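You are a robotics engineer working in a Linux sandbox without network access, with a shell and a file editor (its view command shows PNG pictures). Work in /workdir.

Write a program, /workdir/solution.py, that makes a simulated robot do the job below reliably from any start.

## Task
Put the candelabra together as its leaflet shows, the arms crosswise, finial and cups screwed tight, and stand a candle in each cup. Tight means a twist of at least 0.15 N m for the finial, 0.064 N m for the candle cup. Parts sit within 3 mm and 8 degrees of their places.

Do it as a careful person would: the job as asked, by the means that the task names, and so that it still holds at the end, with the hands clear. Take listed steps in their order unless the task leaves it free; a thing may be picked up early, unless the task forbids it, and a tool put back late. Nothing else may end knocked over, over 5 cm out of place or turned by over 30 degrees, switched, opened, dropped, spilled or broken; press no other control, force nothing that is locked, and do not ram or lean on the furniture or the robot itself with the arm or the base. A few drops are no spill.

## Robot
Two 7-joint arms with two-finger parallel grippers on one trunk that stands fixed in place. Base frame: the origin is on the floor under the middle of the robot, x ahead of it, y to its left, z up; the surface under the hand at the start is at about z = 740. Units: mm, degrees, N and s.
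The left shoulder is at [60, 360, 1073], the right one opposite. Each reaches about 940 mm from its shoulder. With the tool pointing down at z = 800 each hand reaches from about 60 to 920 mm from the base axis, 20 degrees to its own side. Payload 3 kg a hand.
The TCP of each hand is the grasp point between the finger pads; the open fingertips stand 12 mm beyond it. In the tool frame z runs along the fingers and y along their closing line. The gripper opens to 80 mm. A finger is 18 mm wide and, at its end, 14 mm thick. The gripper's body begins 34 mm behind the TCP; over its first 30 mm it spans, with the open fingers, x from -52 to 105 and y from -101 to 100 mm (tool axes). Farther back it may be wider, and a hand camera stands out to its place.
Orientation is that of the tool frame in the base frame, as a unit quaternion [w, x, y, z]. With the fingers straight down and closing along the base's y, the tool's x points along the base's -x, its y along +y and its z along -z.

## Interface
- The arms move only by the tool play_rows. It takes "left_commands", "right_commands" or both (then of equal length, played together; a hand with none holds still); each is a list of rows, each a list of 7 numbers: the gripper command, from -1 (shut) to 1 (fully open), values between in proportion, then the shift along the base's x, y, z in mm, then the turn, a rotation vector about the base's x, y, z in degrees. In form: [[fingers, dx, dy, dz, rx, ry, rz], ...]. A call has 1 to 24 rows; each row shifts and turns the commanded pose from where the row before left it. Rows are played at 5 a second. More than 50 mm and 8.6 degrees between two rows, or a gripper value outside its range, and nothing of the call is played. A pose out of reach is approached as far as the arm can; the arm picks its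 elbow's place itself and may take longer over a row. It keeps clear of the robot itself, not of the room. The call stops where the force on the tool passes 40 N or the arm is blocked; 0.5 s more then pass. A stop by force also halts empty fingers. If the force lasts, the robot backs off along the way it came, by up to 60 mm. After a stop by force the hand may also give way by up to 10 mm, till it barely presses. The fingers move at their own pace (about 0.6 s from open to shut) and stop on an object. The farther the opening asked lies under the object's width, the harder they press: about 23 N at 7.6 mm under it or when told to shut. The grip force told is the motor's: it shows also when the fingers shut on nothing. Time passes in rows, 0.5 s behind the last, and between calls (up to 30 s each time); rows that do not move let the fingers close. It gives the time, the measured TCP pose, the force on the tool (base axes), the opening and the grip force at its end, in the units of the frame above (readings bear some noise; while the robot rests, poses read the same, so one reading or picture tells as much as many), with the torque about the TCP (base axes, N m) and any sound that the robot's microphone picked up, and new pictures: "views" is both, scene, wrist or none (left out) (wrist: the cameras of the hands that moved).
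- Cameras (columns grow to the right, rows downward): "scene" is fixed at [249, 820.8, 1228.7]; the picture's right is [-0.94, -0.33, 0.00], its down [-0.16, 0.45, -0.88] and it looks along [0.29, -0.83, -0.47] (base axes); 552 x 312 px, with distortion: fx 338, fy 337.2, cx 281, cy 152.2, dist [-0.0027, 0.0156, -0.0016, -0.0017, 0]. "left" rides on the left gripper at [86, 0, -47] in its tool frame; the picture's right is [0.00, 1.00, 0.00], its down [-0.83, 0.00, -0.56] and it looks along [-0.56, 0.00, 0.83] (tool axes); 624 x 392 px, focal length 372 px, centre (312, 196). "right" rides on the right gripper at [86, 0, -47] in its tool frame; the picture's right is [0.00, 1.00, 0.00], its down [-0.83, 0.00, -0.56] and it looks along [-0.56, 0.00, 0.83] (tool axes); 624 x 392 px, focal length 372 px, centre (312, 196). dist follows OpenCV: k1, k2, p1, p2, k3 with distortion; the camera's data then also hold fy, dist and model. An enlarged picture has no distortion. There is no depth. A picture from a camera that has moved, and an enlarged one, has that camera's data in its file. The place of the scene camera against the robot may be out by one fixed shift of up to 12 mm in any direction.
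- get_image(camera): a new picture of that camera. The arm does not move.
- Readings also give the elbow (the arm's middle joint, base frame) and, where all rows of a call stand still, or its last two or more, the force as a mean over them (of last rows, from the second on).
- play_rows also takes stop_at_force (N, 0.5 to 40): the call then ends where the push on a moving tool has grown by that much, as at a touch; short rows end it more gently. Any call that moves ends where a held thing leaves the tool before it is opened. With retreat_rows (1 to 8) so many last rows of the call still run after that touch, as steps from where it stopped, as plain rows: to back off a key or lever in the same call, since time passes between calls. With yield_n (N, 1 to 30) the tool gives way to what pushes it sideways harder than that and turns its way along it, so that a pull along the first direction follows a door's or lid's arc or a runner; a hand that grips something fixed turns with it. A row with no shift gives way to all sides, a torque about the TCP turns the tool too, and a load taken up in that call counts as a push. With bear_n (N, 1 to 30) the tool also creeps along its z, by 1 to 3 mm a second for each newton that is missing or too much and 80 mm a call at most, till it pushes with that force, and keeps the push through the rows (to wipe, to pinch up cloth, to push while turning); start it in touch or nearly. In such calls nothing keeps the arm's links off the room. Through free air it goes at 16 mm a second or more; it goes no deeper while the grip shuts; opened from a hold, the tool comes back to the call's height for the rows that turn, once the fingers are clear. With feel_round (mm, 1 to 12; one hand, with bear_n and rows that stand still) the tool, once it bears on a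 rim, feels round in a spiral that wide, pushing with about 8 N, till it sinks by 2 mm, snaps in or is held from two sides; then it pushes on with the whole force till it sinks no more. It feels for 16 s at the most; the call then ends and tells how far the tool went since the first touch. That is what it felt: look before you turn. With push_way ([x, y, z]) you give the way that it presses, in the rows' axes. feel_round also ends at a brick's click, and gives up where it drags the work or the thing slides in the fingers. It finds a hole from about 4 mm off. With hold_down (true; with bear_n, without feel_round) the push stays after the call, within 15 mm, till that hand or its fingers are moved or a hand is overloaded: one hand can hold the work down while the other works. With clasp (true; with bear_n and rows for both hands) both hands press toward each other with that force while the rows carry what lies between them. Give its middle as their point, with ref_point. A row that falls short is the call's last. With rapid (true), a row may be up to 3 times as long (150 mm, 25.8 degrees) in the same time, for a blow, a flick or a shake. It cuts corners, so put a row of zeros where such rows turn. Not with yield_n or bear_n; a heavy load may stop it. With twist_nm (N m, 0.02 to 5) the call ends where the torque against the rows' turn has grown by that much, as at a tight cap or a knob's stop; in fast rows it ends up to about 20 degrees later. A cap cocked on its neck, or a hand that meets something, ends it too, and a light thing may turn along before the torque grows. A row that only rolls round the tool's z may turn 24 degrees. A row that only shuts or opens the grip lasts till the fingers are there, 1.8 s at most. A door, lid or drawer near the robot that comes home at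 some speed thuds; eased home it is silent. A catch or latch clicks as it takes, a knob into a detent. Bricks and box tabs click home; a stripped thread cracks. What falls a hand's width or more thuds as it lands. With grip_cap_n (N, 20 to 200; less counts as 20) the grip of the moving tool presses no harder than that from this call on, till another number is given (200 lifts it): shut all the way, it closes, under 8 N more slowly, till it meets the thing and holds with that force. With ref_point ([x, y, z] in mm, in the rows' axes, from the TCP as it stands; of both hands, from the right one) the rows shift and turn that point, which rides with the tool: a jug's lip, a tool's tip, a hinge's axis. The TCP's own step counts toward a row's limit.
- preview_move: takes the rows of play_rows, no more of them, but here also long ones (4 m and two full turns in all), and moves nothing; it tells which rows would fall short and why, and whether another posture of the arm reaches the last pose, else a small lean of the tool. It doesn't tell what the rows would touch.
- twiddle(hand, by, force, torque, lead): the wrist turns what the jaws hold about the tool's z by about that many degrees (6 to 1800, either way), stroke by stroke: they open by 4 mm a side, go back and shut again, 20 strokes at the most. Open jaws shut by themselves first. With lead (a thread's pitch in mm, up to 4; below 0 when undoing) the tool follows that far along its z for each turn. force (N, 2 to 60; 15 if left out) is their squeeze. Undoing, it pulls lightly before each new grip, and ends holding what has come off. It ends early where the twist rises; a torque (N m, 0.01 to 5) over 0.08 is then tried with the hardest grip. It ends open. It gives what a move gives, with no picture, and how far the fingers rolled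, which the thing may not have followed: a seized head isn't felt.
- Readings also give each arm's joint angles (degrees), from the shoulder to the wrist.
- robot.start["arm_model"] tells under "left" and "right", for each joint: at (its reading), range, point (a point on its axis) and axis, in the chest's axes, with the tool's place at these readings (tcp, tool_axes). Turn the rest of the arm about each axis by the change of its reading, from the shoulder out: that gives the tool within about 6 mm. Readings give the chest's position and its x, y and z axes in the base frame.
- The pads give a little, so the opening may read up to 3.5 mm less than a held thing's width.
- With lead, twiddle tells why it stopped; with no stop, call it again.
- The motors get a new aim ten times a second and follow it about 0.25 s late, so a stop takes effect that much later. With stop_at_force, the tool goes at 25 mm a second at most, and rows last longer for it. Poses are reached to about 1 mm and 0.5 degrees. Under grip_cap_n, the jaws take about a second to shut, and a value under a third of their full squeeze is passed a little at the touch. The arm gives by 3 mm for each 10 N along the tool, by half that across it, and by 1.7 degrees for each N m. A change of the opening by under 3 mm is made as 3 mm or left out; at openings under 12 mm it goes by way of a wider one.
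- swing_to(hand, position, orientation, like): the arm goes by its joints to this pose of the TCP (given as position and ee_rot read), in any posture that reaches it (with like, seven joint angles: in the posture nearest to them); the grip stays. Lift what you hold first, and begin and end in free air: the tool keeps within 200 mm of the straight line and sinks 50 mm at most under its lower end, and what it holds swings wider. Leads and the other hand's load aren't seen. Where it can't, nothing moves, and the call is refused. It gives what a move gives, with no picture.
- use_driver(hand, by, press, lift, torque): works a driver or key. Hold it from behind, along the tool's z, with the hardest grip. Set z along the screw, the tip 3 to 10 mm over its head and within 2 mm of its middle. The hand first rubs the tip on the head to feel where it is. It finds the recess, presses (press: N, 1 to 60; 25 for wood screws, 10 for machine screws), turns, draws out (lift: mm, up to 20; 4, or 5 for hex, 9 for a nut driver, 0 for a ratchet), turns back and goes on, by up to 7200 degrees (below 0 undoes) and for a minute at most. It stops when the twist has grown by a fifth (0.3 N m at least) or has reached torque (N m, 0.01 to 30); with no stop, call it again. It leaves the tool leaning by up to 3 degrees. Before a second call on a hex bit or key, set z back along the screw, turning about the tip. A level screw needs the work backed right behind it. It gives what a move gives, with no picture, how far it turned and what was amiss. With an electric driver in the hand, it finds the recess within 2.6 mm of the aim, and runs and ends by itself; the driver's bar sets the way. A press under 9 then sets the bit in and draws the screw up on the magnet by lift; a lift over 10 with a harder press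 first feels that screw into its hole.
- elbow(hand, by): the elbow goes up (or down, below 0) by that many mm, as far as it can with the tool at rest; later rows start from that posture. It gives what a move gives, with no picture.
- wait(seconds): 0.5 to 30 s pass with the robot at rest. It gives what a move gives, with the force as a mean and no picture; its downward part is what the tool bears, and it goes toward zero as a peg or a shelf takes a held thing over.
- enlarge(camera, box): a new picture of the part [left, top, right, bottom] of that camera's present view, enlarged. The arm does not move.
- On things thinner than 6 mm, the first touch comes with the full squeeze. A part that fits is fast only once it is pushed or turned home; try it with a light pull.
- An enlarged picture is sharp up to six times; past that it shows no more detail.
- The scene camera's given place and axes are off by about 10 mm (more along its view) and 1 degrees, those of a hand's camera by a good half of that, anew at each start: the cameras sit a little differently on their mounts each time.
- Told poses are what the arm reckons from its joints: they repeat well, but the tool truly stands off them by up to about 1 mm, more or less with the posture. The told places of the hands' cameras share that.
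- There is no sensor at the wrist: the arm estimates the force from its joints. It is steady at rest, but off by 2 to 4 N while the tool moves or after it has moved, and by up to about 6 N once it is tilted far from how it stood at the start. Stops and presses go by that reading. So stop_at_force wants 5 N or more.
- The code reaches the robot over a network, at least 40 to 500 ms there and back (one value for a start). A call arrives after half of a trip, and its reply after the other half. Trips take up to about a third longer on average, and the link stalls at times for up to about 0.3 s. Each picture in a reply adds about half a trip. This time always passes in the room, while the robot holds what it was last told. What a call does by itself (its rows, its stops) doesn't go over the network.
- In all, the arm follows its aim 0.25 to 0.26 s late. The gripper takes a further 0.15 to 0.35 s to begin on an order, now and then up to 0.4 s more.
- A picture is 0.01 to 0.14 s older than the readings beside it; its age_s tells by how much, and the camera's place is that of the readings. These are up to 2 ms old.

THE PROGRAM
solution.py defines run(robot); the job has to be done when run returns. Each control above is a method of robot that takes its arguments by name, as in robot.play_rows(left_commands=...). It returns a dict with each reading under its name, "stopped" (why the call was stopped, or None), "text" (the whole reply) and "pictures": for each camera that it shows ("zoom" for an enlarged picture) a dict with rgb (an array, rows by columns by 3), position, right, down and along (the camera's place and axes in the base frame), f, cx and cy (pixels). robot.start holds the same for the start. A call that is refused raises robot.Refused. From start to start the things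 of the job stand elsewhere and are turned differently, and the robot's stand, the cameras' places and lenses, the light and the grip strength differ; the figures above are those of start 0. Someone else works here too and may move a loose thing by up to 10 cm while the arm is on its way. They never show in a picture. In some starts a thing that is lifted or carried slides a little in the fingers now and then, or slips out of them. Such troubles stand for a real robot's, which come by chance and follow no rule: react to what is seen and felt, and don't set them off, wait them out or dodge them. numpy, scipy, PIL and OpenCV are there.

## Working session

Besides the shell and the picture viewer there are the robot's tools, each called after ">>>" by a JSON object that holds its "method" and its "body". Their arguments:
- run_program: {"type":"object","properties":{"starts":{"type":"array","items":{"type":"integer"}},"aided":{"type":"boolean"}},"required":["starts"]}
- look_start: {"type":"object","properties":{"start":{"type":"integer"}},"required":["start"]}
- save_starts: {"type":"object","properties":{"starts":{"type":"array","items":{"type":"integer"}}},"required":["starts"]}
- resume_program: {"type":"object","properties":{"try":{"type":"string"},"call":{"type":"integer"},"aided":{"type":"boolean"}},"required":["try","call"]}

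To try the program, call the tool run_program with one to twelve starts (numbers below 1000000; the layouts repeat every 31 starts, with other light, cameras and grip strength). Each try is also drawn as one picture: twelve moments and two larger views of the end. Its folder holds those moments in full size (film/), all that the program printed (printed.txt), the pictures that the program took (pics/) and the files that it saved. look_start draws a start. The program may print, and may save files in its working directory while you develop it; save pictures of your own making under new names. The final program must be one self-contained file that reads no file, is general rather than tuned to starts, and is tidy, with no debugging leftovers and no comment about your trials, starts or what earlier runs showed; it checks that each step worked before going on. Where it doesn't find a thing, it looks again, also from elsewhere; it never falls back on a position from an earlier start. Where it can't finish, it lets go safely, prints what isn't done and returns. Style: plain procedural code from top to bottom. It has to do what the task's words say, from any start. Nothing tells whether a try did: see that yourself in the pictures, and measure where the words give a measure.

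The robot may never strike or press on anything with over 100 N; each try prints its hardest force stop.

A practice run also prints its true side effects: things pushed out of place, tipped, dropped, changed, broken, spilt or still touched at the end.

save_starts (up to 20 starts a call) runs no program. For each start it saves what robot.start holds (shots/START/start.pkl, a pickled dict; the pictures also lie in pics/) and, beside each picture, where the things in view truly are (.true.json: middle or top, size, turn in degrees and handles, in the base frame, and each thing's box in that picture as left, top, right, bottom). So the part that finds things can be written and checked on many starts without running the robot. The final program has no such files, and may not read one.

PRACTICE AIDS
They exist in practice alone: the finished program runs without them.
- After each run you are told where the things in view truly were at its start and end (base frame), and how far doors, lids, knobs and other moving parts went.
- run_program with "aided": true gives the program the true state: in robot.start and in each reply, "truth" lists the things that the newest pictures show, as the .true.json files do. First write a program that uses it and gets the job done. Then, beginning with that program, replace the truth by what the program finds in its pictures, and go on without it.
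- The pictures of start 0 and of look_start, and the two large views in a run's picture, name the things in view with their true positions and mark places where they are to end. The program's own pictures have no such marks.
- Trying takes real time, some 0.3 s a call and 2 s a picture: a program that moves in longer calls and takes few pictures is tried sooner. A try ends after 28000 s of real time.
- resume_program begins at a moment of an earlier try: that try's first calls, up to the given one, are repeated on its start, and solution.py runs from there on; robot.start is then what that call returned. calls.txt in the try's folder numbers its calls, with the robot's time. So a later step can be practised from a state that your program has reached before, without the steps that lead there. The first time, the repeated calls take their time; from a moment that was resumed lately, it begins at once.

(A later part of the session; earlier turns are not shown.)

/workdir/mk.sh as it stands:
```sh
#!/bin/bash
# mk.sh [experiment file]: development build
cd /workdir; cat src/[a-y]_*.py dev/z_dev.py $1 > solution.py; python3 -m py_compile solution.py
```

```bash
cd /workdir; cat src/f_plan.py
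```

```text
# ---------------------------------------------------------------- keeping clear
# The hand is a set of spheres (x, y, z, radius). What it could hit is a set of upright prisms
# (x, y, angle, half length, half width, rounding, top).

def spheres(radius, xs, ys, zs):
    points = block(xs, ys, zs)
    return np.column_stack([points, np.full(len(points), radius)])


BODY = np.vstack([spheres(10, (-14, 0, 14), np.linspace(-91, 91, 15), (-44,)),
                  spheres(27, (0,), np.linspace(-74, 74, 7), (-70,)),
                  spheres(10, (-14, 14), (-92, 92), (-62, -80)),
                  spheres(12, (0,), (-90, -65, 65, 90), (-104,)),
                  spheres(6, (-46, -34), (-13, 0, 13), (-53, -81)),
                  spheres(5, (94,), (-10, 0, 10), (-56,)), spheres(18, (91,), (0,), (-69,)),
                  spheres(5, (104,), (-10, 10), (-71,)), spheres(10, (65,), (0,), (-82,)),
                  spheres(24, (-47,), (-47,), (-122,)), spheres(48, (0,), (0,), (-140, -175, -210, -250))])
WRIST_RADII = (62, 55, 62)


def arm_spheres(hand, poses, opening, load=None):
    """The spheres of fingers, hand, wrist and a held thing (its kind and its pose in the tool) for each pose."""
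    local = [spheres(4, (-5, 5), (side * (opening / 2 + 4), side * (opening / 2 + thick - 4)), (z,))
             for side in (-1, 1) for z, thick in ((8, 14), (-2, 15), (-12, 19), (-22, 25), (-30, 26))] + [BODY]
    if load is not None:
        corners = CORNERS[load[0]][::5]
        points = apply(load[1], np.vstack([corners, corners * [0.55, 0.55, 1]]))
        local.append(np.column_stack([points, np.ones(len(points))]))
    local = np.vstack(local)
    centres = np.einsum("nij,sj->nsi", poses[:, :3, :3], local[:, :3]) + poses[:, None, :3, 3]
    return np.concatenate([centres, posture(hand, poses)[2][:, :3]], 1), np.concatenate([local[:, 3], WRIST_RADII])


def prisms_of(kind, pose):
    if kind == "leaflet":
        pieces = [block((0.46 * low, 195), (-212, 212), (low + 14,)) for low in range(0, 266, 14)]
    else:
        pieces = SHAPE[kind]
    rows = []
    for piece in pieces:
        points = apply(pose, piece).astype(np.float32)
        centre, radius = cv2.minEnclosingCircle(points[:, :2].copy())
        box_centre, (length, width), angle = cv2.minAreaRect(points[:, :2].copy())
        if np.pi * radius ** 2 < length * width:
            rows.append((*centre, 0, 0, 0, radius, points[:, 2].max()))
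        else:
            rows.append((*box_centre, angle, length / 2, width / 2, 0, points[:, 2].max()))
    return rows


def obstacles(without=(), planned=()):
    """The wall at the table's right, whatever stands beyond its left edge, and the things on it."""
    table = state["table"]
    rows = [(600, table["right"] - 496, 0, 900, 500, 0, 3000), (1150, table["left"] + 520, 0, 400, 500, 0, 1300),
            (600, table["left"] + 520, 0, 900, 500, 0, TABLE + 20)]
    skipped = [id(thing) for thing in [*without, *state["held"].values()]]
    skipped += [id(thing) for thing in things_of("foot") if id(thing.get("on")) in skipped]
    for thing in [*state["things"], *planned]:
        if id(thing) not in skipped:
            rows += prisms_of(thing["kind"], thing["pose"])
    return np.array(rows, float)


def side_gaps(points, prisms):
    """The level distance from each point to each prism."""
    dx, dy = points[..., 0, None] - prisms[:, 0], points[..., 1, None] - prisms[:, 1]
    cos, sin = np.cos(np.radians(prisms[:, 2])), np.sin(np.radians(prisms[:, 2]))
    along = np.maximum(np.abs(dx * cos + dy * sin) - prisms[:, 3], 0)
    across = np.maximum(np.abs(dy * cos - dx * sin) - prisms[:, 4], 0)
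    return np.maximum(np.hypot(along, across) - prisms[:, 5], 0)


def near(prisms, pose):
    return prisms[side_gaps(pose[:3, 3], prisms) < (170 if pose[2, 2] < -0.99 else 450)]


def clearance(hand, poses, opening, prisms):
    """For each tool pose, how far hand and wrist stay from the prisms and the table, up to 12."""
    result = []
    for pose, centres, radii in ((pose, *arm_spheres(hand, pose[None], opening)) for pose in poses):
        close = near(prisms, pose)
        gaps = np.hypot(side_gaps(centres[0], close), np.maximum(centres[0, :, 2, None] - close[:, 6], 0))
        floor = centres[0, :, 2] - TABLE + np.where(radii == 4, 10.5, 4.0)
        result.append(min(np.min(np.minimum(gaps.min(1, initial=99), floor) - radii), 12.0))
    return np.array(result)


def lowest_heights(hand, poses, opening, load, prisms, margin):
    """For each tool pose, the least height at which it keeps the margin from everything."""
    centres, radii = arm_spheres(hand, poses, opening, load)
    heights = []
    for pose, points in zip(poses, centres):
        close = near(prisms, pose)
        room = (radii[:, None] + margin) ** 2 - side_gaps(points, close) ** 2
        lifts = np.where(room > 0, close[:, 6] + np.sqrt(np.abs(room)) - points[:, 2, None], -np.inf)
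        heights.append(pose[2, 3] + max(lifts.max(initial=-np.inf), np.max(TABLE + margin + radii - points[:, 2])))
    return np.array(heights)


def held_load(hand):
    thing = state["held"].get(hand)
    return thing and ("foot" if thing["kind"] == "post" else thing["kind"], thing["grip"])


def route(hand, start, goal, opening):
    """Tool poses from start to goal that rise over what is in the way, or None."""
    prisms, load = obstacles(), held_load(hand)
    margin = 18.0
    while margin > 3 and lowest_heights(hand, np.array([start, goal]), opening, load, prisms, margin).max() > 1250:
        margin -= 3
    half_way = (start[:3, 3] + goal[:3, 3]) / 2
    best_cost, best = np.inf, None
    for via in (None, half_way, start[:3, 3], goal[:3, 3], [560, 230 * SIDE[hand], half_way[2]], [600, 0, half_way[2]]):
        stops = [start, goal] if via is None else [start, make_pose(via, start[:3, :3]), make_pose(via, goal[:3, :3]), goal]
        poses = np.array([start] + [pose for a, b in zip(stops, stops[1:]) for pose in between(hand, a, b, 16, 4)])
        heights = np.maximum(lowest_heights(hand, poses, opening, load, prisms, margin), min(start[2, 3], goal[2, 3]))
        heights = ndimage.maximum_filter1d(heights, 3, mode="nearest")
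        steps = np.arange(len(poses))
        tops = np.concatenate([heights, [start[2, 3], goal[2, 3]]])
        heights = np.max(tops - 12.0 * np.abs(steps[:, None] - np.concatenate([steps, steps[[0, -1]]])), 1)
        poses[:, 2, 3] = np.minimum(np.maximum.accumulate(heights), np.maximum.accumulate(heights[::-1])[::-1])
        rise = heights.max() - max(start[2, 3], goal[2, 3])
        if heights.max() < 1200 and strain(hand, poses).max() < 1.25 and rise + 2 * len(poses) < best_cost:
            best_cost, best = rise + 2 * len(poses), poses
            if rise < 130:
                break
    if best is None:
        return None
    path = list(best[2:-1:2]) + [best[-1]]
    if best[0][2, 3] > start[2, 3] + 1:
        path = between(hand, start, best[0]) + [best[0]] + path
    if best[-1][2, 3] > goal[2, 3] + 1:
        path = path + [best[-1]] + between(hand, best[-1], goal)
    return path


def travel(hand, goal, opening=None):
    """Takes the tool to the goal, after the other hand has gone out of the way."""
    for other in HANDS:
        if other != hand and goal is not PARK[hand] and not np.allclose(state["aim"][other], PARK[other], atol=5):
            travel(other, PARK[other], 80)
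    opening = state["opening"][hand] if opening is None else opening
    path = route(hand, state["aim"][hand], goal, max(opening, reading(hand, "grip_width")))
    if path is None:
        raise Setback(f"the {hand} hand finds no free way")
    state["opening"][hand] = opening
    follow(hand, path + [goal] * (path[-1] is not goal and not np.allclose(path[-1], goal)))


def lifted_clear(hand, pose, opening, margin=15.0):
    """The tool pose, raised as far as it takes to stand free."""
    height = lowest_heights(hand, pose[None], opening, held_load(hand), obstacles(), margin)[0]
    return shifted(pose, UP * max(height - pose[2, 3], 0))


# ---------------------------------------------------------------- choosing grasps and places

# For each kind: the width that the fingers take, and the TCP's height on its axis when it is
# taken from above and when it is taken at a slant or lying.
GRASP = {"post": (10, 115, 115), "bell cover": (27, 39, 35), "long arm": (28, 14, 14), "bead": (38, 25, 20),
         "short arm": (28, 14, 14), "collar": (31, 13.5, 13.5), "finial": (26.6, 32, 28.5), "cup": (44, 35, 29),
         "candle": (35, 41, 32)}
SEAT = {"bell cover": 20, "long arm": 56, "bead": 70, "short arm": 106, "collar": 120, "finial": 132}
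CUP_FLOOR = 14.0


def things_of(kind):
    return [thing for thing in state["things"] if thing["kind"] == kind]


def loose_things():
    return [thing for thing in state["things"] if not thing["fixed"]]


def finished(site):
    """The whole candelabra on a foot that stands at site, in the order of building."""
    parts = [("foot", site), ("post", site)]
    parts += [(kind, site @ make_pose(UP * seat, turn(UP * 90 * (kind == "short arm")))) for kind, seat in SEAT.items()]
    cups = [pose @ make_pose([end * SPAN[kind], 0, DISH_TOP[kind]]) for kind, pose in parts if kind in SPAN for end in (1, -1)]
    parts += [("cup", pose) for pose in cups] + [("candle", shifted(pose, UP * CUP_FLOOR)) for pose in cups]
    return [{"kind": kind, "pose": pose} for kind, pose in parts]


def footprint(kind, pose):
    """Centres of discs that cover a thing from above, and their radius."""
    if kind in SPAN:
        return apply(pose, block(np.linspace(-1, 1, 5) * SPAN[kind], (0,), (0,))), 22.0
    return middle(kind, pose)[None], RADIUS["foot" if kind == "post" else kind] + 8.0 * (tilt(pose) > 45)


def in_the_way(site):
    """The loose things that would be hard to take once the parts before them stand at site."""
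    prisms, crowding = [], []
    for part in finished(site):
        prisms += prisms_of(part["kind"], part["pose"])
        for thing in things_of(part["kind"]):
            centres, radius = footprint(thing["kind"], thing["pose"])
            gaps = side_gaps(centres, np.array(prisms)) - radius
            tall = np.array(prisms)[:, 6] > TABLE + 45
            if part["kind"] in SEAT:
                tall[-len(SHAPE[part["kind"]]):] = False
            middle_gap = gaps[len(gaps) // 2, tall].min(initial=99)
            if not thing["fixed"] and (gaps[:, :1].min() < 12 or gaps[:, tall].min(initial=99) < 12 or middle_gap < 55):
                crowding += [] if any(thing is other for other in crowding) else [thing]
    return crowding


def choose_site():
    """Where the foot is to stand: in reach of both hands, with as little shifting of things as may be."""
    post = things_of("post")[0]["pose"]
    here = make_pose(post[:3, 3], turn(UP * wrap(heading(post[:3, 0]), 90)))
    leaflet = np.array([row for thing in things_of("leaflet") for row in prisms_of("leaflet", thing["pose"])]).reshape(-1, 7)
    choices = []
    for site in [here] + [make_pose([x, y, TABLE]) for x in range(460, 641, 30) for y in range(-150, 151, 30)]:
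        studs = np.array([part["pose"][:3, 3] for part in finished(site) if part["kind"] == "cup"])
        reach = np.array([np.hypot(*(studs - SHOULDER[hand])[:, :2].T) for hand in HANDS])
        if 330 < reach.min() and reach.max() < 750 and side_gaps(studs, leaflet).min(initial=999) > 90 and on_table(site[:3, 3], 80):
            distance = np.linalg.norm(site[:3, 3] - post[:3, 3])
            choices.append((1.5 * (site is not here) + len(in_the_way(site)) + distance / 400, site))
    return min(choices, key=lambda choice: choice[0])[1]


def grasp_poses(thing, pitches):
    """Tool poses that take the thing by its sides, each with a measure of how awkward it is."""
    kind, pose = thing["kind"], thing["pose"]
    upright, lying = tilt(pose) < 20, 20 <= tilt(pose) < 160
    if kind in SPAN:
        yaws = [(heading(pose[:3, 0]) + flip + skew, abs(skew) / 7) for flip in (0, 180) for skew in (-28, -14, 0, 14, 28)]
    elif kind == "post":
        yaws = [(heading(pose[:3, 0]) + flip, 0) for flip in range(0, 360, 90)]
    elif lying:
        yaws = [(heading(pose[:3, 2]) + flip, 0) for flip in (0, 180)]
    else:
        yaws = [(yaw, 0) for yaw in range(0, 360, 10)]
    result = []
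    for pitch in pitches:
        point = apply(pose, UP * GRASP[kind][1 if upright and pitch == 0 else 2])
        point[2] = max(point[2], TABLE + 1.5 + 12 * np.cos(np.radians(pitch)) + 9 * np.sin(np.radians(abs(pitch))))
        result += [(make_pose(point, tool_axes(yaw, pitch)), cost + abs(pitch) / 5) for yaw, cost in yaws]
    return result


def good_grasps(thing, pitches, hands=HANDS):
    """The grasps that are in reach and clear, the best first, as (hand, tool pose, opening)."""
    prisms, ranked = obstacles(), []
    poses, costs = map(np.array, zip(*grasp_poses(thing, pitches)))
    for hand in hands:
        present = tool_angles(hand, state["aim"][hand])[0]
        for pose, cost, effort in zip(poses, costs, strain(hand, poses)):
            if effort > 1 or any(np.allclose(pose, failed, atol=0.1) for failed in thing.get("failed", [])):
                continue
            cost += 4 * effort + abs(tool_angles(hand, pose)[0] - present) / 120
            cost += np.linalg.norm(pose[:3, 3] - state["aim"][hand][:3, 3]) / 400 - SIDE[hand] * pose[1, 3] / 200
            for spare in (24, 12):
                opening = GRASP[thing["kind"]][0] + spare
                clear = clearance(hand, [pose, backed(pose, 25), backed(pose, HOVER)], opening, prisms).min()
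                if clear > 3:
                    ranked.append((cost - clear, hand, pose, opening))
                if clear > 6:
                    break
    return [entry[1:] for entry in sorted(ranked, key=lambda entry: entry[0])]


HOVER = 60.0


def righting(thing, grasp):
    """The turn that stands a thing up in this grasp, or lays it down if it is on its head."""
    axis = thing["pose"][:3, 2]
    if tilt(thing["pose"]) > 160:
        return turn(90 * unit(np.cross(grasp[:3, 2], -UP)))
    return turn(unit(np.cross(axis, UP)) * tilt(thing["pose"]))


def set_down_pose(hand, thing, grasp, opening, rotation, site):
    """The best pose for the thing on the table, turned by rotation and about the vertical, or None.

    The foot goes to the site; anything else goes where it is easy to take while the site is built on.
    """
    kind, grip = thing["kind"], inverse(grasp) @ thing["pose"]
    start = middle(kind, thing["pose"])
    if kind == "post":
        prisms, spots = obstacles([thing]), site[None, :3, 3]
        yaws = heading(site[:3, 0]) - heading(thing["pose"][:3, 0]) + np.arange(0, 360, 90)
    else:
        prisms, spots = obstacles([thing], finished(site)), block(range(380, 721, 20), range(-480, 481, 20), (0,))
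        spots, yaws = spots[[on_table(spot, 70) for spot in spots]], range(0, 360, 30)
    tall = prisms[:, 6] > TABLE + 52
    choices = []
    for yaw in yaws:
        axes = turn(UP * yaw) @ rotation @ thing["pose"][:3, :3]
        poses = np.repeat(grounded(kind, make_pose(-axes[:, 2] * HEIGHT[kind] / 2, axes))[None], len(spots), 0)
        centres, radius = footprint(kind, poses[0])
        poses[:, :2, 3] += spots[:, :2]
        tools = poses @ inverse(grip)
        gaps = side_gaps(centres + spots[:, None], prisms).min(1) - radius
        room = np.minimum(np.min(gaps - 35 * tall, 1), 35)
        from_above = np.hypot(*(spots - SHOULDER[hand])[:, :2].T)
        if tilt(poses[0]) > 45:
            nexts = np.array([make_pose([*spot[:2], TABLE + 17], tool_axes(heading(axes[:, 2]) + 180, 30)) for spot in spots])
        else:
            nexts = tools
        effort = np.maximum(strain(hand, tools), strain(hand, nexts))
        cost = 4 * effort - room / 3 + np.linalg.norm((spots - start)[:, :2], axis=1) / 60 + abs(wrap(yaw)) / 90
        inside = np.min(centres[:, 0]) + spots[:, 0] > state["table"]["front"] + 40
        usable = (effort < 0.9) & ((kind == "post") | (room > 10) & inside & (from_above > 360) & (from_above < 720))
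        choices += zip(cost[usable], poses[usable], tools[usable], nexts[usable])
    for _, pose, tool, following in sorted(choices, key=lambda choice: choice[0])[:600]:
        if clearance(hand, [tool, backed(tool, HOVER), following, backed(following, HOVER)], opening, prisms).min() > 7:
            return pose
    return None


def plan_shift(thing, site):
    """How to bring a thing to a better place, upright if one move can do it: (hand, grasp, opening, pose)."""
    grasps = good_grasps(thing, (0, 15, 30, 38, -15, -30, -38, -45, -52, -60))
    for stand_up in (True, False):
        for hand, grasp, opening in grasps:
            rotation = righting(thing, grasp) if stand_up else np.eye(3)
            if (rotation @ grasp[:3, 2])[2] < -0.45:
                pose = set_down_pose(hand, thing, grasp, opening, rotation, site)
                if pose is not None and (tilt(pose) < 160):
                    return hand, grasp, opening, pose
    return None
```

```bash
cd /workdir; cat src/g_act.py src/h_job.py
```

```text
# ---------------------------------------------------------------- keeping track of things

def update(thing, pose):
    """Notes a thing's new pose; what sits on it goes along."""
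    change = pose @ inverse(thing["pose"])
    thing["pose"] = pose
    for other in state["things"]:
        if other.get("on") is thing:
            update(other, change @ other["pose"])


def forget(thing):
    state["things"] = [other for other in state["things"] if other is not thing]


def best_fit(views, kind, guesses, slack):
    """The best of the fits from the guesses, narrow and wide; None if the pictures don't bear it out."""
    least, best = LEAST_SUPPORT[MATERIAL.get(kind, "brass")], (None, 0.0)
    for reach, guess in ((reach, guess) for reach in (6, 20) for guess in guesses):
        pose, support, _ = fit(views, kind, guess, slack, reach)
        if support > max(least, best[1] + 0.03):
            best = pose, support
    return best[0]


def confirm(views, thing, slack):
    """Fits a thing anew where it should be. Tells whether it is there."""
    pose = best_fit([masked(view, thing) for view in views], thing["kind"], [thing["pose"]], slack)
    if pose is not None:
        if slack[2] is None and 45 < tilt(pose) < 150:
            pose = resting(thing["kind"], middle(thing["kind"], pose), heading(pose[:3, 2]), tilt(pose))
        update(thing, pose)
    return pose is not None


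def confirm_grip(views, thing):
    """Fits how the held thing lies between the fingers, in case it has slid."""
    local = [dict(masked(view, thing), tool=np.eye(4)) for view in views]
    spin = 5 * (thing["kind"] in SPAN)
    fits = [fit(local, thing["kind"], thing["grip"], slack, reach)
            for slack, reach in (([2, 0.1, 0.1, 0, 0.2 * spin, spin], 6), ([8, 0.1, 8, 0, 0.2 * spin, spin], 20), ([8, 0.1, 8, 0, 10, spin], 20))]
    pose, support, _ = max(enumerate(fits), key=lambda entry: entry[1][1] - 0.08 * entry[0])[1]
    trace("grip", thing["kind"], [round(f[1], 2) for f in fits], pose, thing["grip"])
    if support > 0.35:
        thing["grip"] = pose


def missing():
    counts = {kind: count - len(things_of(kind)) for kind, count in COUNT.items()}
    return {kind: count for kind, count in counts.items() if count > 0}


def add_post(views):
    """Adds the post to the foot, with the way that its faces point."""
    foot = things_of("foot")[0]
    post = {"kind": "post", "fixed": True}
    seen = [masked(view, post) for view in views if in_sight(view, "post", foot["pose"])]
    fits = [fit(seen, "post", make_pose(foot["pose"][:3, 3], turn(UP * yaw)), [1, 1, 0, 0, 0, 15], 4) for yaw in range(0, 90, 15)]
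    post["pose"] = max(fits, key=lambda result: result[1])[0]
    foot.update(pose=post["pose"], on=post, fixed=True)
    state["things"].append(post)


SURVEY = [(440, 420, 0, -15), (620, 340, 0, 0), (640, 90, 0, 0), (620, 220, -90, 0), (440, 90, 0, -12), (450, 300, -90, 0)]
SECOND_SURVEY = [(560, 330, 25, 0), (680, 400, -35, 0), (560, 120, 45, 0), (450, 200, 50, 0), (470, 20, -130, 0)]


def survey_views(stations):
    views = []
    for hand in HANDS:
        for x, y, yaw, pitch in stations:
            goal = make_pose([x, y * SIDE[hand], 1080], tool_axes(yaw * SIDE[hand], pitch))
            if "table" in state:
                travel(hand, goal)
            else:
                glide(hand, goal, 40)
            views.append(look(hand))
        glide(hand, PARK[hand], 40)
    return views


def survey():
    """Finds the table, the leaflet and the parts, and with their help how the cameras sit."""
    for hand in HANDS:
        glide(hand, shifted(state["aim"][hand], UP * (1080 - state["aim"][hand][2, 3])), 40)
        glide(hand, make_pose(PARK[hand][:3, 3], tool_axes(0)), 40)
    views = survey_views(SURVEY)
    for reach in (14, 4):
        state["things"] = []
        find_room(views)
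        state["things"] += search(views, COUNT, False)
        calibrate(views, loose_things(), reach)
        state["doubt"] = 1.5
    if missing():
        views += survey_views(SECOND_SURVEY)
        state["things"] += search(views, missing(), True)
    if missing():
        raise Setback(f"not found: {', '.join(missing())}")
    add_post(views)


def review(views):
    """Checks the loose things that the views show, and looks for those that are not where they were."""
    for thing in loose_things():
        seen = [masked(view, thing) for view in views if in_sight(view, thing["kind"], thing["pose"])]
        if seen and agreement(seen, thing["kind"], thing["pose"], 4)[0] < -0.1:
            forget(thing)
    if missing():
        state["things"] += search(views, missing(), True)


def look_around(hand):
    """Looks over the table round the hand, and then over all of it, till every part is accounted for."""
    centre = np.clip(state["aim"][hand][:3, 3], [380, -420, 1040], [640, 420, 1040])
    views = []
    for back, yaw in ((50, 0), (0, -70 * SIDE[hand])):
        goal = make_pose(centre - back * way(0), tool_axes(yaw))
        if strain(hand, goal[None])[0] < 1:
            travel(hand, goal, 80)
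            views.append(look(hand))
    review(views)
    for stations in (SURVEY, SECOND_SURVEY):
        if missing():
            views += survey_views(stations)
            review(views)


def align_cameras():
    """Turns each hand on the spot above the post, which shows just where its axis runs in its camera."""
    post = things_of("post")[0]
    views = []
    for hand in HANDS:
        for yaw in (50, -10, -70, -130):
            travel(hand, make_pose(post["pose"][:3, 3] + UP * 200, tool_axes(yaw * SIDE[hand])), 80)
            views.append(look(hand))
        if not confirm(views[-4:], post, [5, 5, None, 0, 0, 15]):
            raise Setback("the post is not where it should be")
        calibrate(views[-4:], [post], 4, 0.3, 0.001)
        things_of("foot")[0]["pose"] = post["pose"]


# ---------------------------------------------------------------- taking and setting down

def pick(hand, thing, grasp, opening):
    kind, before = thing["kind"], thing["pose"]
    travel(hand, backed(grasp, HOVER), opening)
    hover = look(hand)
    if not confirm([hover], thing, table_slack(kind, before)):
        if not thing["fixed"]:
            forget(thing)
        raise Setback(f"the {kind} is not where it was seen")
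    trace("hover", kind, thing["pose"], before)
    planned, grasp = grasp, thing["pose"] @ inverse(before) @ grasp
    if np.linalg.norm(grasp[:3, 3] - planned[:3, 3]) > 6:
        raise Setback(f"the {kind} has moved")
    settle(hand, backed(grasp, 28))
    if feel(hand, 28 * grasp[:3, 2], 4) > 2.5:
        thing.setdefault("failed", []).append(planned)
        raise Setback(f"the hand met something on its way to the {kind}")
    tool = measured(hand)
    width = set_fingers(hand, 0)
    trace("width", kind, width, reading(hand, "gripper_force"))
    if not -5 < width - GRASP[kind][0] < 2.5:
        set_fingers(hand, opening)
        thing.setdefault("failed", []).append(planned)
        raise Setback(f"the fingers missed the {kind}")
    grip = inverse(tool) @ thing["pose"]
    along = grip[:3, 2] @ -grip[:3, 3]
    thing["grip"] = shifted(grip, [0, -(grip[1, 3] + along * grip[1, 2]), 0])
    state["held"][hand] = thing
    keep("held", [hover, look(hand)])
    glide(hand, shifted(state["aim"][hand], UP * 20), 10)


def let_go(hand, opening):
    """Opens the fingers and draws the hand back along them."""
    state["held"].pop(hand, None)
    set_fingers(hand, opening)
    glide(hand, backed(state["aim"][hand], HOVER), 15)


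def set_down(hand, thing, pose, opening):
    travel(hand, shifted(pose @ inverse(thing["grip"]), UP * 20))
    confirm_grip([look(hand)], thing)
    settle(hand, shifted(pose @ inverse(thing["grip"]), UP * 8))
    left = feel(hand, -UP * 9.5, 1.5, 6)
    trace("set down", thing["kind"], left)
    update(thing, grounded(thing["kind"], measured(hand) @ thing["grip"]) if left < 6 else pose)
    thing.pop("failed", None)
    let_go(hand, opening)


def shift(thing, site):
    """Brings a thing to a better place on the table."""
    plan = plan_shift(thing, site)
    if plan is None:
        raise Setback(f"there is no way to take the {thing['kind']}")
    hand, grasp, opening, pose = plan
    trace("shift", thing["kind"], hand, tool_angles(hand, grasp), pose)
    pick(hand, thing, grasp, opening)
    set_down(hand, thing, pose, opening)


def fetch(kind, site):
    """Takes a part of that kind from above, after bringing it in or standing it up if need be."""
    for _ in range(4):
        parts = [thing for thing in things_of(kind) if not thing["fixed"]]
        if not parts:
            raise Setback(f"the {kind} is not found")
        parts.sort(key=lambda thing: np.linalg.norm(thing["pose"][:2, 3] - site[:2, 3]))
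        for thing in parts:
            for hand, grasp, opening in good_grasps(thing, (0,)) if tilt(thing["pose"]) < 20 else ():
                pick(hand, thing, grasp, opening)
                return hand, thing
        shift(parts[0], site)
    raise Setback(f"the {kind} can't be taken from above")


# ---------------------------------------------------------------- putting parts on

def placing_pose(hand, thing, base, target):
    """The tool pose that holds the thing at the target, turned the way that leaves most room."""
    yaws = (0, 180) if thing["kind"] in SPAN else range(0, 360, 10)
    poses = np.array([target @ make_pose(0, turn(UP * yaw)) @ inverse(thing["grip"]) for yaw in yaws])
    present = tool_angles(hand, state["aim"][hand])[0]
    cost = 20 * strain(hand, poses) + [abs(tool_angles(hand, pose)[0] - present) / 90 for pose in poses]
    if base["kind"] != "post":
        inward = things_of("post")[0]["pose"][:3, 3] - target[:3, 3]
        cost += [abs(wrap(tool_yaw(pose) - heading(inward), 180)) / 30 for pose in poses]
        cost -= clearance(hand, poses, GRASP[thing["kind"]][0] + 12, obstacles([base]))
    return poses[np.argmin(cost)]


def aim_at(hand, thing, base, offset, entry):
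    """Looks at the base and the held thing from two sides. Returns the tool pose that seats the thing."""
    tool = placing_pose(hand, thing, base, base["pose"] @ offset)
    sides = [lifted_clear(hand, shifted(tool, UP * (entry + 35) + 65 * side * tool[:3, 1]), reading(hand, "grip_width"))
             for side in (1, -1)]
    views = []
    for pose in sorted(sides, key=lambda pose: np.linalg.norm(pose[:3, 3] - state["aim"][hand][:3, 3])):
        travel(hand, pose)
        views.append(look(hand))
    confirm_grip(views, thing)
    before = base["pose"]
    slack = [4, 4, 0.5, 0, 0, 0.1] if base["kind"] == "post" else [4, 4, 2, 2, 2, 6 * (base["kind"] in SPAN)]
    found = confirm(views, base, slack)
    trace("base", base["kind"], found, base["pose"], before)
    keep("aim", views)
    target = base["pose"] @ offset
    target = make_pose(target[:3, 3], turn(UP * heading(target[:3, 0])))
    part = tool @ thing["grip"]
    spin = np.round(wrap(heading(part[:3, 0]) - heading(target[:3, 0])) / 180) * 180 if thing["kind"] in SPAN \
        else heading(part[:3, 0]) - heading(target[:3, 0])
    return target @ make_pose(0, turn(UP * spin)) @ inverse(thing["grip"])


def put_on(hand, thing, base, offset):
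    """Lowers the held thing onto its base as far as it goes before it is let go or turned."""
    kind = thing["kind"]
    entry = HEIGHT[base["kind"]] - offset[2, 3]
    seated = aim_at(hand, thing, base, offset, entry)
    stop = {"finial": 5.0, "cup": 1.5}.get(kind, -1.0)
    if base["kind"] == "post":
        stop = max(stop, base["pose"][2, 3] + HEIGHT["post"] - 31 - seated[2, 3])
    glide(hand, shifted(seated, UP * (state["aim"][hand][2, 3] - seated[2, 3])))
    settle(hand, shifted(seated, UP * (entry + 5)))
    left = feel(hand, UP * (stop - entry - 5), 2.5)
    trace("put on", kind, "left", left, "above seat", stop + left, reading(hand, "ft_force"))
    if stop + left > max(stop, 0) + 3:
        before = measured(hand)
        play(hand, [state["aim"][hand]] * 3, bear_n=8, feel_round=4)
        state["aim"][hand] = measured(hand)
        trace("felt", measured(hand)[:3, 3] - before[:3, 3])
    thing.update(pose=measured(hand) @ thing["grip"], on=base, fixed=True)
    return left


def screw(hand, thing):
    state["held"].pop(hand)
    checkpoint("screw")
    finial = thing["kind"] == "finial"
    for _ in range(3):
        reply = note(state["robot"].twiddle(hand=hand, by=1800, torque=0.2 if finial else 0.08, lead=1.0 if finial else 0.8))
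        trace("twiddle", [l for l in reply["text"].split("\n") if not l.startswith(("left_", "right_", "chest", "time"))])
        state["aim"][hand] = measured(hand)
        if "rose" in reply["text"]:
            break
    let_go(hand, GRASP[thing["kind"]][0] + 12)


def mount(kind, base, offset):
    hand, thing = fetch(kind, things_of("post")[0]["pose"])
    put_on(hand, thing, base, offset)
    if kind in ("finial", "cup"):
        screw(hand, thing)
    else:
        let_go(hand, GRASP[kind][0] + 14)
    thing["pose"] = base["pose"] @ offset
    view = look(hand)
    found = confirm([view], thing, [0.3, 0.3, 6, 0, 0, 5 * (kind in SPAN)])
    trace("seated", kind, found, thing["pose"], base["pose"] @ offset)
    return thing


# ---------------------------------------------------------------- the job

def recover():
    """After a setback: frees the hands and looks where things are now."""
    for hand in HANDS:
        if hand in state["held"]:
            thing = state["held"].pop(hand)
            if not thing["fixed"]:
                forget(thing)
        if not np.allclose(state["aim"][hand], PARK[hand], atol=5):
            set_fingers(hand, max(state["opening"][hand], 40))
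            glide(hand, backed(state["aim"][hand], 40))
            look_around(hand)


def persist(step, *arguments):
    """Does a step, looking again and trying anew after each setback."""
    for attempt in range(5):
        try:
            if attempt:
                recover()
            return step(*arguments)
        except Setback as setback:
            print(f"setback: {setback}")
    raise Setback("too many setbacks")


def prepare_site():
    site = choose_site()
    trace("site", site)
    for thing in in_the_way(site):
        shift(thing, site)
    post = things_of("post")[0]
    if np.linalg.norm(site[:2, 3] - post["pose"][:2, 3]) > 5:
        shift(post, site)
    align_cameras()


def build():
    survey()
    checkpoint("surveyed")
    persist(prepare_site)
    checkpoint("site")
    post = things_of("post")[0]
    post["pose"] = make_pose(post["pose"][:3, 3], turn(UP * wrap(heading(post["pose"][:3, 0]), 90)))
    for kind, seat in SEAT.items():
        persist(mount, kind, post, make_pose(UP * seat, turn(UP * 90 * (kind == "short arm"))))
        checkpoint(kind)
    cups = []
    for kind in SPAN:
        for end in (1, -1):
            cups.append(persist(mount, "cup", things_of(kind)[0], make_pose([end * SPAN[kind], 0, DISH_TOP[kind]])))
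            checkpoint("cup")
    for cup in cups:
        persist(mount, "candle", cup, make_pose(UP * CUP_FLOOR))


def run(robot):
    state.update(robot=robot, reply=robot.start, model=robot.start["arm_model"], things=[], held={}, gain={}, doubt=9.0,
                 mount={}, opening={hand: 80 for hand in HANDS})
    state["aim"] = {hand: measured(hand) for hand in HANDS}
    for hand in HANDS:
        make_view(hand, robot.start["pictures"][hand])
    try:
        build()
    except Setback as setback:
        print(f"not finished: {setback}")
    for hand in HANDS:
        travel(hand, PARK[hand], 80)
```

```bash
cd /workdir; cat dev/z_dev.py dev/sub.py dev/vis.py dev/aimv.py dev/heldv.py dev/e12.py dev/t7.py dev/mont.py; ls runs shots | head -80
```

```text
# ================================================================ development only
import pickle, traceback
DEV={'j':open('joints.txt','w'),'n':0,'log':open('log.txt','w'),'k':0}
def fmt(a):
    if isinstance(a,np.ndarray) and a.shape==(4,4):
        return '<%.1f,%.1f,%.1f y%.1f t%.1f>'%(*a[:3,3],heading(a[:3,0]) if tilt(a)<45 or tilt(a)>135 else heading(a[:3,2]),tilt(a))
    if isinstance(a,np.ndarray): return str(a.round(1).tolist())
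    if isinstance(a,(float,np.floating)): return '%.2f'%a
    return str(a)
def trace(*a):
    print('#%d t%.0f'%(DEV['n'],state['reply']['time_s']),*map(fmt,a),file=DEV['log'],flush=True)
def slim(): return {k:v for k,v in state.items() if k not in('robot','reply')}
def checkpoint(name):
    pickle.dump(slim(),open('cp_%d.pkl'%DEV['n'],'wb'));trace('CHECKPOINT',name);truth_line()
def keep(name,views):
    pickle.dump((slim(),[dict(v,rgb=v['rgb'].astype('f2')) for v in views]),open('%s_%d.pkl'%(name,DEV['n']),'wb'))
def truth_line(r=60):
    T=DEV.get('truth')
    if T and things_of('post'):
        p=things_of('post')[0]['pose'][:2,3]
        trace('  truth',*['%s%s y%d t%d z%s'%(t['name'][-6:],[int(v) for v in t['centre'][:2]],t['yaw'],t['tilt'],t['foot_top_z'][0]) for t in T if np.hypot(*(t['centre'][:2]-p))<110 and (t['foot_top_z'][0]>745 or 'foot' in t['name'])])
class Spy:
    def __init__(s,r): s.r=r;s.start=r.start;s.Refused=r.Refused
    def __getattr__(s,name):
        def f(**k):
            r=getattr(s.r,name)(**k);DEV['n']+=1
            if name not in('get_image','wait'):
                for h in HANDS:
                    if k.get('hand')==h or h+'_commands' in k:
                        w,x,y,z=r[h+'_ee_rot'];P=make_pose(r[h+'_position'],Rotation.from_quat([x,y,z,w]).as_matrix())
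                        _print(DEV['n'],name[:5],h[0],'%.0f'%r['time_s'],fmt(P[:3,3]),fmt(tool_angles(h,P)),'e',np.round(r[h+'_elbow']).astype(int).tolist(),'j',np.round(r[h+'_joint angles']).astype(int).tolist(),'F',r[h+'_ft_force'],r[h+'_ft_torque'][2],'w',r[h+'_grip_width'],file=DEV['j'],flush=True)
            if r.get('truth'):DEV['truth']=r['truth']
            extra=[l for l in r['text'].split('\n') if l and not l.startswith(('left_','right_','chest','time_s','left joints','right joints','stops so'))]
            if extra and name in('play_rows','wait','swing_to') : trace('   reply',[l[:260] for l in extra])
            return r
        return f
_print=print
def print(*a,**k):
    _print(*a,**k)
    if 'file' not in k: trace('PRINT',*a)
_run=run
def resume(robot,path,n):
    state.update(pickle.load(open(path,'rb')));state.update(robot=Spy(robot),reply=robot.start);DEV['n']=n
def run(robot):
    try: experiment(robot) if 'experiment' in globals() else _run(Spy(robot))
    except Exception: traceback.print_exc()
def sub(p,*pairs):
    s=open(p).read()
    for a,b in zip(pairs[::2],pairs[1::2]):
        assert a in s,(p,a)
        s=s.replace(a,b)
    open(p,'w').write(s)
def cut(p,a,b,new):
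    s=open(p).read();i=s.index(a);j=s.index(b,i) if b else len(s)
    open(p,'w').write(s[:i]+new+s[j:])
import sys,json,glob,os,time
sys.path.insert(0,'/workdir')
for n in sorted(glob.glob('/workdir/src/[a-y]_*.py')): exec(compile(open(n).read(),n,'exec'))
from mont import mont
CAM=make_pose([86,0,-47],np.array([[0,1,0],[-0.8261,0,-0.5635],[-0.5635,0,0.8261]]).T)
def reset():
    state.clear(); state.update(mount={h:CAM.copy() for h in HANDS},things=[],held={},doubt=9.0)
def load(f,hand,gain=1,opening=80):
    d=json.load(open(f+'.json')); rgb=cv2.imread(f+'.png')[...,::-1].astype('f4')*np.float32(gain)
    R=np.array([d['right'],d['down'],d['along']]).T; u,_,vt=np.linalg.svd(R)
    told=make_pose(d['position'],u@vt)
    return dict(rgb=np.ascontiguousarray(rgb),told=told,tool=told@inverse(CAM),opening=opening,f=d['f'],centre=np.array([d['cx'],d['cy']])-0.5,hand=hand,hidden=np.zeros(rgb.shape[:2],np.uint8),name=f)
def run_views(folder):
    g={h:100/np.median(load(f'{folder}/pics/000_{h}',h)['rgb'][:280].reshape(-1,3),0) for h in HANDS}
    fs=sorted(glob.glob(f'{folder}/pics/*_left.png')+glob.glob(f'{folder}/pics/*_right.png'))
    return [load(f[:-4],h,g[h]) for f in fs for h in [f[:-4].split('_')[-1]]]
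def overlay(view,items,k=1):
    im=cv2.resize(view['rgb'][...,::-1].clip(0,255).astype('u1'),None,fx=k,fy=k,interpolation=cv2.INTER_CUBIC)
    for kind,pose in items:
        cam=inverse(pose)@camera_pose(view)
        p,n=outline(view,cam,SHAPE[kind],max(600,150*len(SHAPE[kind])))
        for u,v in (project(view,cam,p)+0.5)*k-0.5:
            if 0<=u<im.shape[1]-1 and 0<=v<im.shape[0]-1: im[int(round(v)),int(round(u))]=(255,0,255)
    return im
NAME={'candelabra foot':'foot','black bead':'bead','candle cup':'cup','votive candle':'candle','candelabra leaflet':'leaflet'}
def truth(s):
    th={}
    for c in ['scene','left','right']:
        for t in json.load(open(f'/workdir/shots/{s}/pics/000_{c}.true.json'))['things']:
            th[(t['name'],tuple(t['centre']))]=dict(t,kind=NAME.get(t['name'],t['name']))
    return list(th.values())
reset()
# python3 aimv.py RUN n1 n2 ... : overlays of kept views
from vis import *
import pickle
def get(run,name):
    st,views=pickle.load(open(f'/workdir/runs/{run}/{name}.pkl','rb'))
    state.clear();state.update(st)
    return [dict(v,rgb=v['rgb'].astype('f4')) for v in views]
def show(views,extra=(),k=1):
    ims=[]
    for v in views:
        items=[(t['kind'],v['tool']@t['grip'] if state['held'].get(v['hand']) is t else t['pose']) for t in state['things'] if t['kind']!='leaflet']
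        ims.append(overlay(v,items+list(extra),k))
    return ims
def grid(ims,c):
    while len(ims)%c: ims.append(ims[0]*0)
    return np.vstack([np.hstack(ims[i:i+c]) for i in range(0,len(ims),c)])
if __name__=='__main__':
    ims=[]
    for n in sys.argv[2:]: ims+=show(get(sys.argv[1],n if '_' in n else 'aim_'+n))
    cv2.imwrite('/workdir/v.png',grid(ims,2))
from aimv import *
def held_sets(runs,prefix='held'):
    for run in runs:
        for f in sorted(glob.glob(f'/workdir/runs/{run}/{prefix}_*.pkl'),key=lambda f:int(f[:-4].split('_')[-1])):
            views=get(run,os.path.basename(f)[:-4]);hand,thing=list(state['held'].items())[0]
            yield run,os.path.basename(f)[:-4],views,hand,thing
if __name__=='__main__':
    ims=[]
    for run,n,views,hand,thing in held_sets([sys.argv[1]]):
        v=views[-1]
        im=overlay(v,[(thing['kind'],v['tool']@thing['grip'])],2)[330:,380:900].copy()
        cv2.putText(im,n+' '+thing['kind'],(5,20),0,0.6,(0,255,255),1);ims.append(im)
    cv2.imwrite('/workdir/v.png',grid(ims,4))
def experiment(robot):
    # collect close-ups: take each kind, look, put it back
    r=Spy(robot)
    state.update(robot=r, reply=robot.start, model=robot.start["arm_model"], things=[], held={}, gain={}, doubt=9.0, mount={}, opening={hand: 80 for hand in HANDS})
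    state["aim"] = {hand: measured(hand) for hand in HANDS}
    for hand in HANDS: make_view(hand, robot.start["pictures"][hand])
    survey();persist(prepare_site);checkpoint('site')
    site=things_of('post')[0]['pose']
    def one(kind):
        hand,thing=fetch(kind,site)
        pose=thing['pose']
        views=[]
        for d in (60,-60):
            travel(hand,lifted_clear(hand,shifted(pose@inverse(thing['grip']),[0,d,120]),45));views.append(look(hand))
        keep('air',views)
        T=DEV['truth'];p=measured(hand)@thing['grip'];m=middle(kind,p)
        t=min(T,key=lambda t:np.linalg.norm(t['centre']-m));trace('truth held',t['name'],t['centre']-m,t['tilt'])
        travel(hand,shifted(pose@inverse(thing['grip']),UP*20));feel(hand,-UP*21,2,6);let_go(hand,GRASP[kind][0]+20)
    for kind in ('bell cover','long arm','bead','short arm','collar','finial','cup','candle'):
        persist(one,kind)
    for hand in HANDS: travel(hand,PARK[hand],80)
from vis import *
import pickle
R=pickle.load(open('rooms.pkl','rb'))
def scene(s):
    reset();tb,e,L=R[s]
    state['table']=dict(right=-650 if tb['right']<-625 else -600,left=490 if tb['right']<-625 else 540,front=min(tb['front'],300) if s<12 else 300)
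    if L: p=make_pose([L[0]['centre'][0]-94,L[0]['centre'][1],740],turn(UP*(L[0]['yaw']+90)))
    elif e: p=e[0]
    else: p=make_pose([900,-40,740])
    state['things']=[dict(kind='leaflet',pose=p,fixed=True)]
    for u in truth(s):
        k=u['kind']
        if k=='leaflet':continue
        p=resting(k,u['centre'],u['yaw']+180,90) if k=='finial' else resting(k,u['centre'],u['yaw'])
        state['things'].append(dict(kind=k,pose=p,fixed=k=='foot'))
        if k=='foot': state['things'].append(dict(kind='post',pose=p,fixed=True));state['things'][-2]['on']=state['things'][-1]
    state['aim']=dict(PARK)
def go(hand,goal,op,log):
    if route(hand,state['aim'][hand],goal,op) is None: log.append('NOROUTE');state['dbg']=1;print(hand,state['aim'][hand][:3,3].round(),tool_angles(hand,state['aim'][hand]).round(),goal[:3,3].round(),tool_angles(hand,goal).round());route(hand,state['aim'][hand],goal,op);state['dbg']=0
    state['aim']=dict(PARK);state['aim'][hand]=goal
def shift(t,site,log):
    p=plan_shift(t,site)
    if p is None: log.append(f"CANNOT {t['kind']} {t['pose'][:2,3].round()}");return False
    hand,g,op,pose=p;go(hand,backed(g,HOVER),op,log);t['grip']=inverse(g)@t['pose'];state['held'][hand]=t;state['aim'][hand]=shifted(g,UP*20)
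    if t['kind']=='post': things_of('foot')[0]['pose']=pose
    tool=pose@inverse(t['grip']);go(hand,shifted(tool,UP*25),op,log);state['held']={}
    log.append(f"{t['kind'][:4]}({tool_angles(hand,g)[1]:.0f}>{tool_angles(hand,tool)[1]:.0f})"+(f"{hand[0]}{pose[:2,3].round()}{heading(pose[:3,2]):.0f}" if tilt(pose)>45 else ''));t['pose']=pose;state['aim'][hand]=backed(tool,HOVER);return True
if __name__=='__main__':
  for s in map(int,sys.argv[1:]):
    scene(s);t0=time.process_time();log=[]
    site=choose_site()
    for t in in_the_way(site): shift(t,site,log)
    post=things_of('post')[0]
    if np.linalg.norm(site[:3,3]-post['pose'][:3,3])>1: shift(post,site,log)
    log.append('|')
    for part in finished(site)[2:]:
        c=[t for t in loose_things() if t['kind']==part['kind']]
        if not c: log.append('absent');continue
        t=min(c,key=lambda t:np.linalg.norm(t['pose'][:2,3]-site[:2,3]))
        for k in range(4):
            G=good_grasps(t,(0,)) if tilt(t['pose'])<20 else []
            if G:
                hand,g,op=G[0];go(hand,backed(g,HOVER),op,log)
                c=clearance(hand,[g],op,obstacles([t]))[0]
                if c<8: log.append(f"tight {t['kind']} {c:.0f}")
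                t['grip']=inverse(g)@t['pose'];state['held'][hand]=t;state['aim'][hand]=shifted(g,UP*20)
                go(hand,lifted_clear(hand,make_pose(part['pose'][:3,3]+UP*60,tool_axes(0)),30),30,log);state['held']={}
                break
            if not shift(t,site,log):break
        t['pose']=part['pose'];t['fixed']=True
    print(s,site[:2,3].round(),round(heading(site[:3,0])),' '.join(log),round(time.process_time()-t0))
import sys,cv2,numpy as np
def mont(files,out='/workdir/v.png',cols=3,flip=False,scale=1.0,label=True):
    ims=[]
    for f in files:
        i=cv2.imread(f) if isinstance(f,str) else f
        if flip:i=i[::-1,::-1].copy()
        if scale!=1:i=cv2.resize(i,None,fx=scale,fy=scale,interpolation=cv2.INTER_AREA if scale<1 else cv2.INTER_CUBIC)
        if label and isinstance(f,str):cv2.putText(i,f.split('/')[-1][:-4],(4,14),0,0.5,(255,255,0),1)
        ims.append(i)
    H=max(i.shape[0] for i in ims);W=max(i.shape[1] for i in ims)
    ims=[cv2.copyMakeBorder(i,0,H-i.shape[0],0,W-i.shape[1],0) for i in ims]
    while len(ims)%cols:ims.append(ims[0]*0)
    cv2.imwrite(out,np.vstack([np.hstack(ims[i:i+cols]) for i in range(0,len(ims),cols)]))
if __name__=='__main__':
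    import argparse
    a=argparse.ArgumentParser();a.add_argument('f',nargs='+');a.add_argument('-c',type=int,default=3);a.add_argument('-r',action='store_true');a.add_argument('-s',type=float,default=1)
    a=a.parse_args();mont(a.f,cols=a.c,flip=a.r,scale=a.s)
runs:
002_start1
004_start0
005_start0
006_start0
007_start0
008_start1
009_start1
010_start1
011_start0
011_start1
011_start10
011_start11
011_start2
011_start3
011_start4
011_start5
011_start6
011_start7
011_start8
011_start9
012_start3
013_start3
014_start3
015_start3
016_start3
017_start3
018_start3
019_start0
019_start2
019_start4
019_start5
020_start4
021_start2

shots:
0
1
10
11
12
13
14
15
16
17
18
19
2
20
21
22
23
24
25
26
27
28
29
3
30
31
32
33
4
5
6
62
7
8
9
```

```bash
cd /workdir; ./mk.sh dev/e12.py && echo ok
```

```text
ok
```

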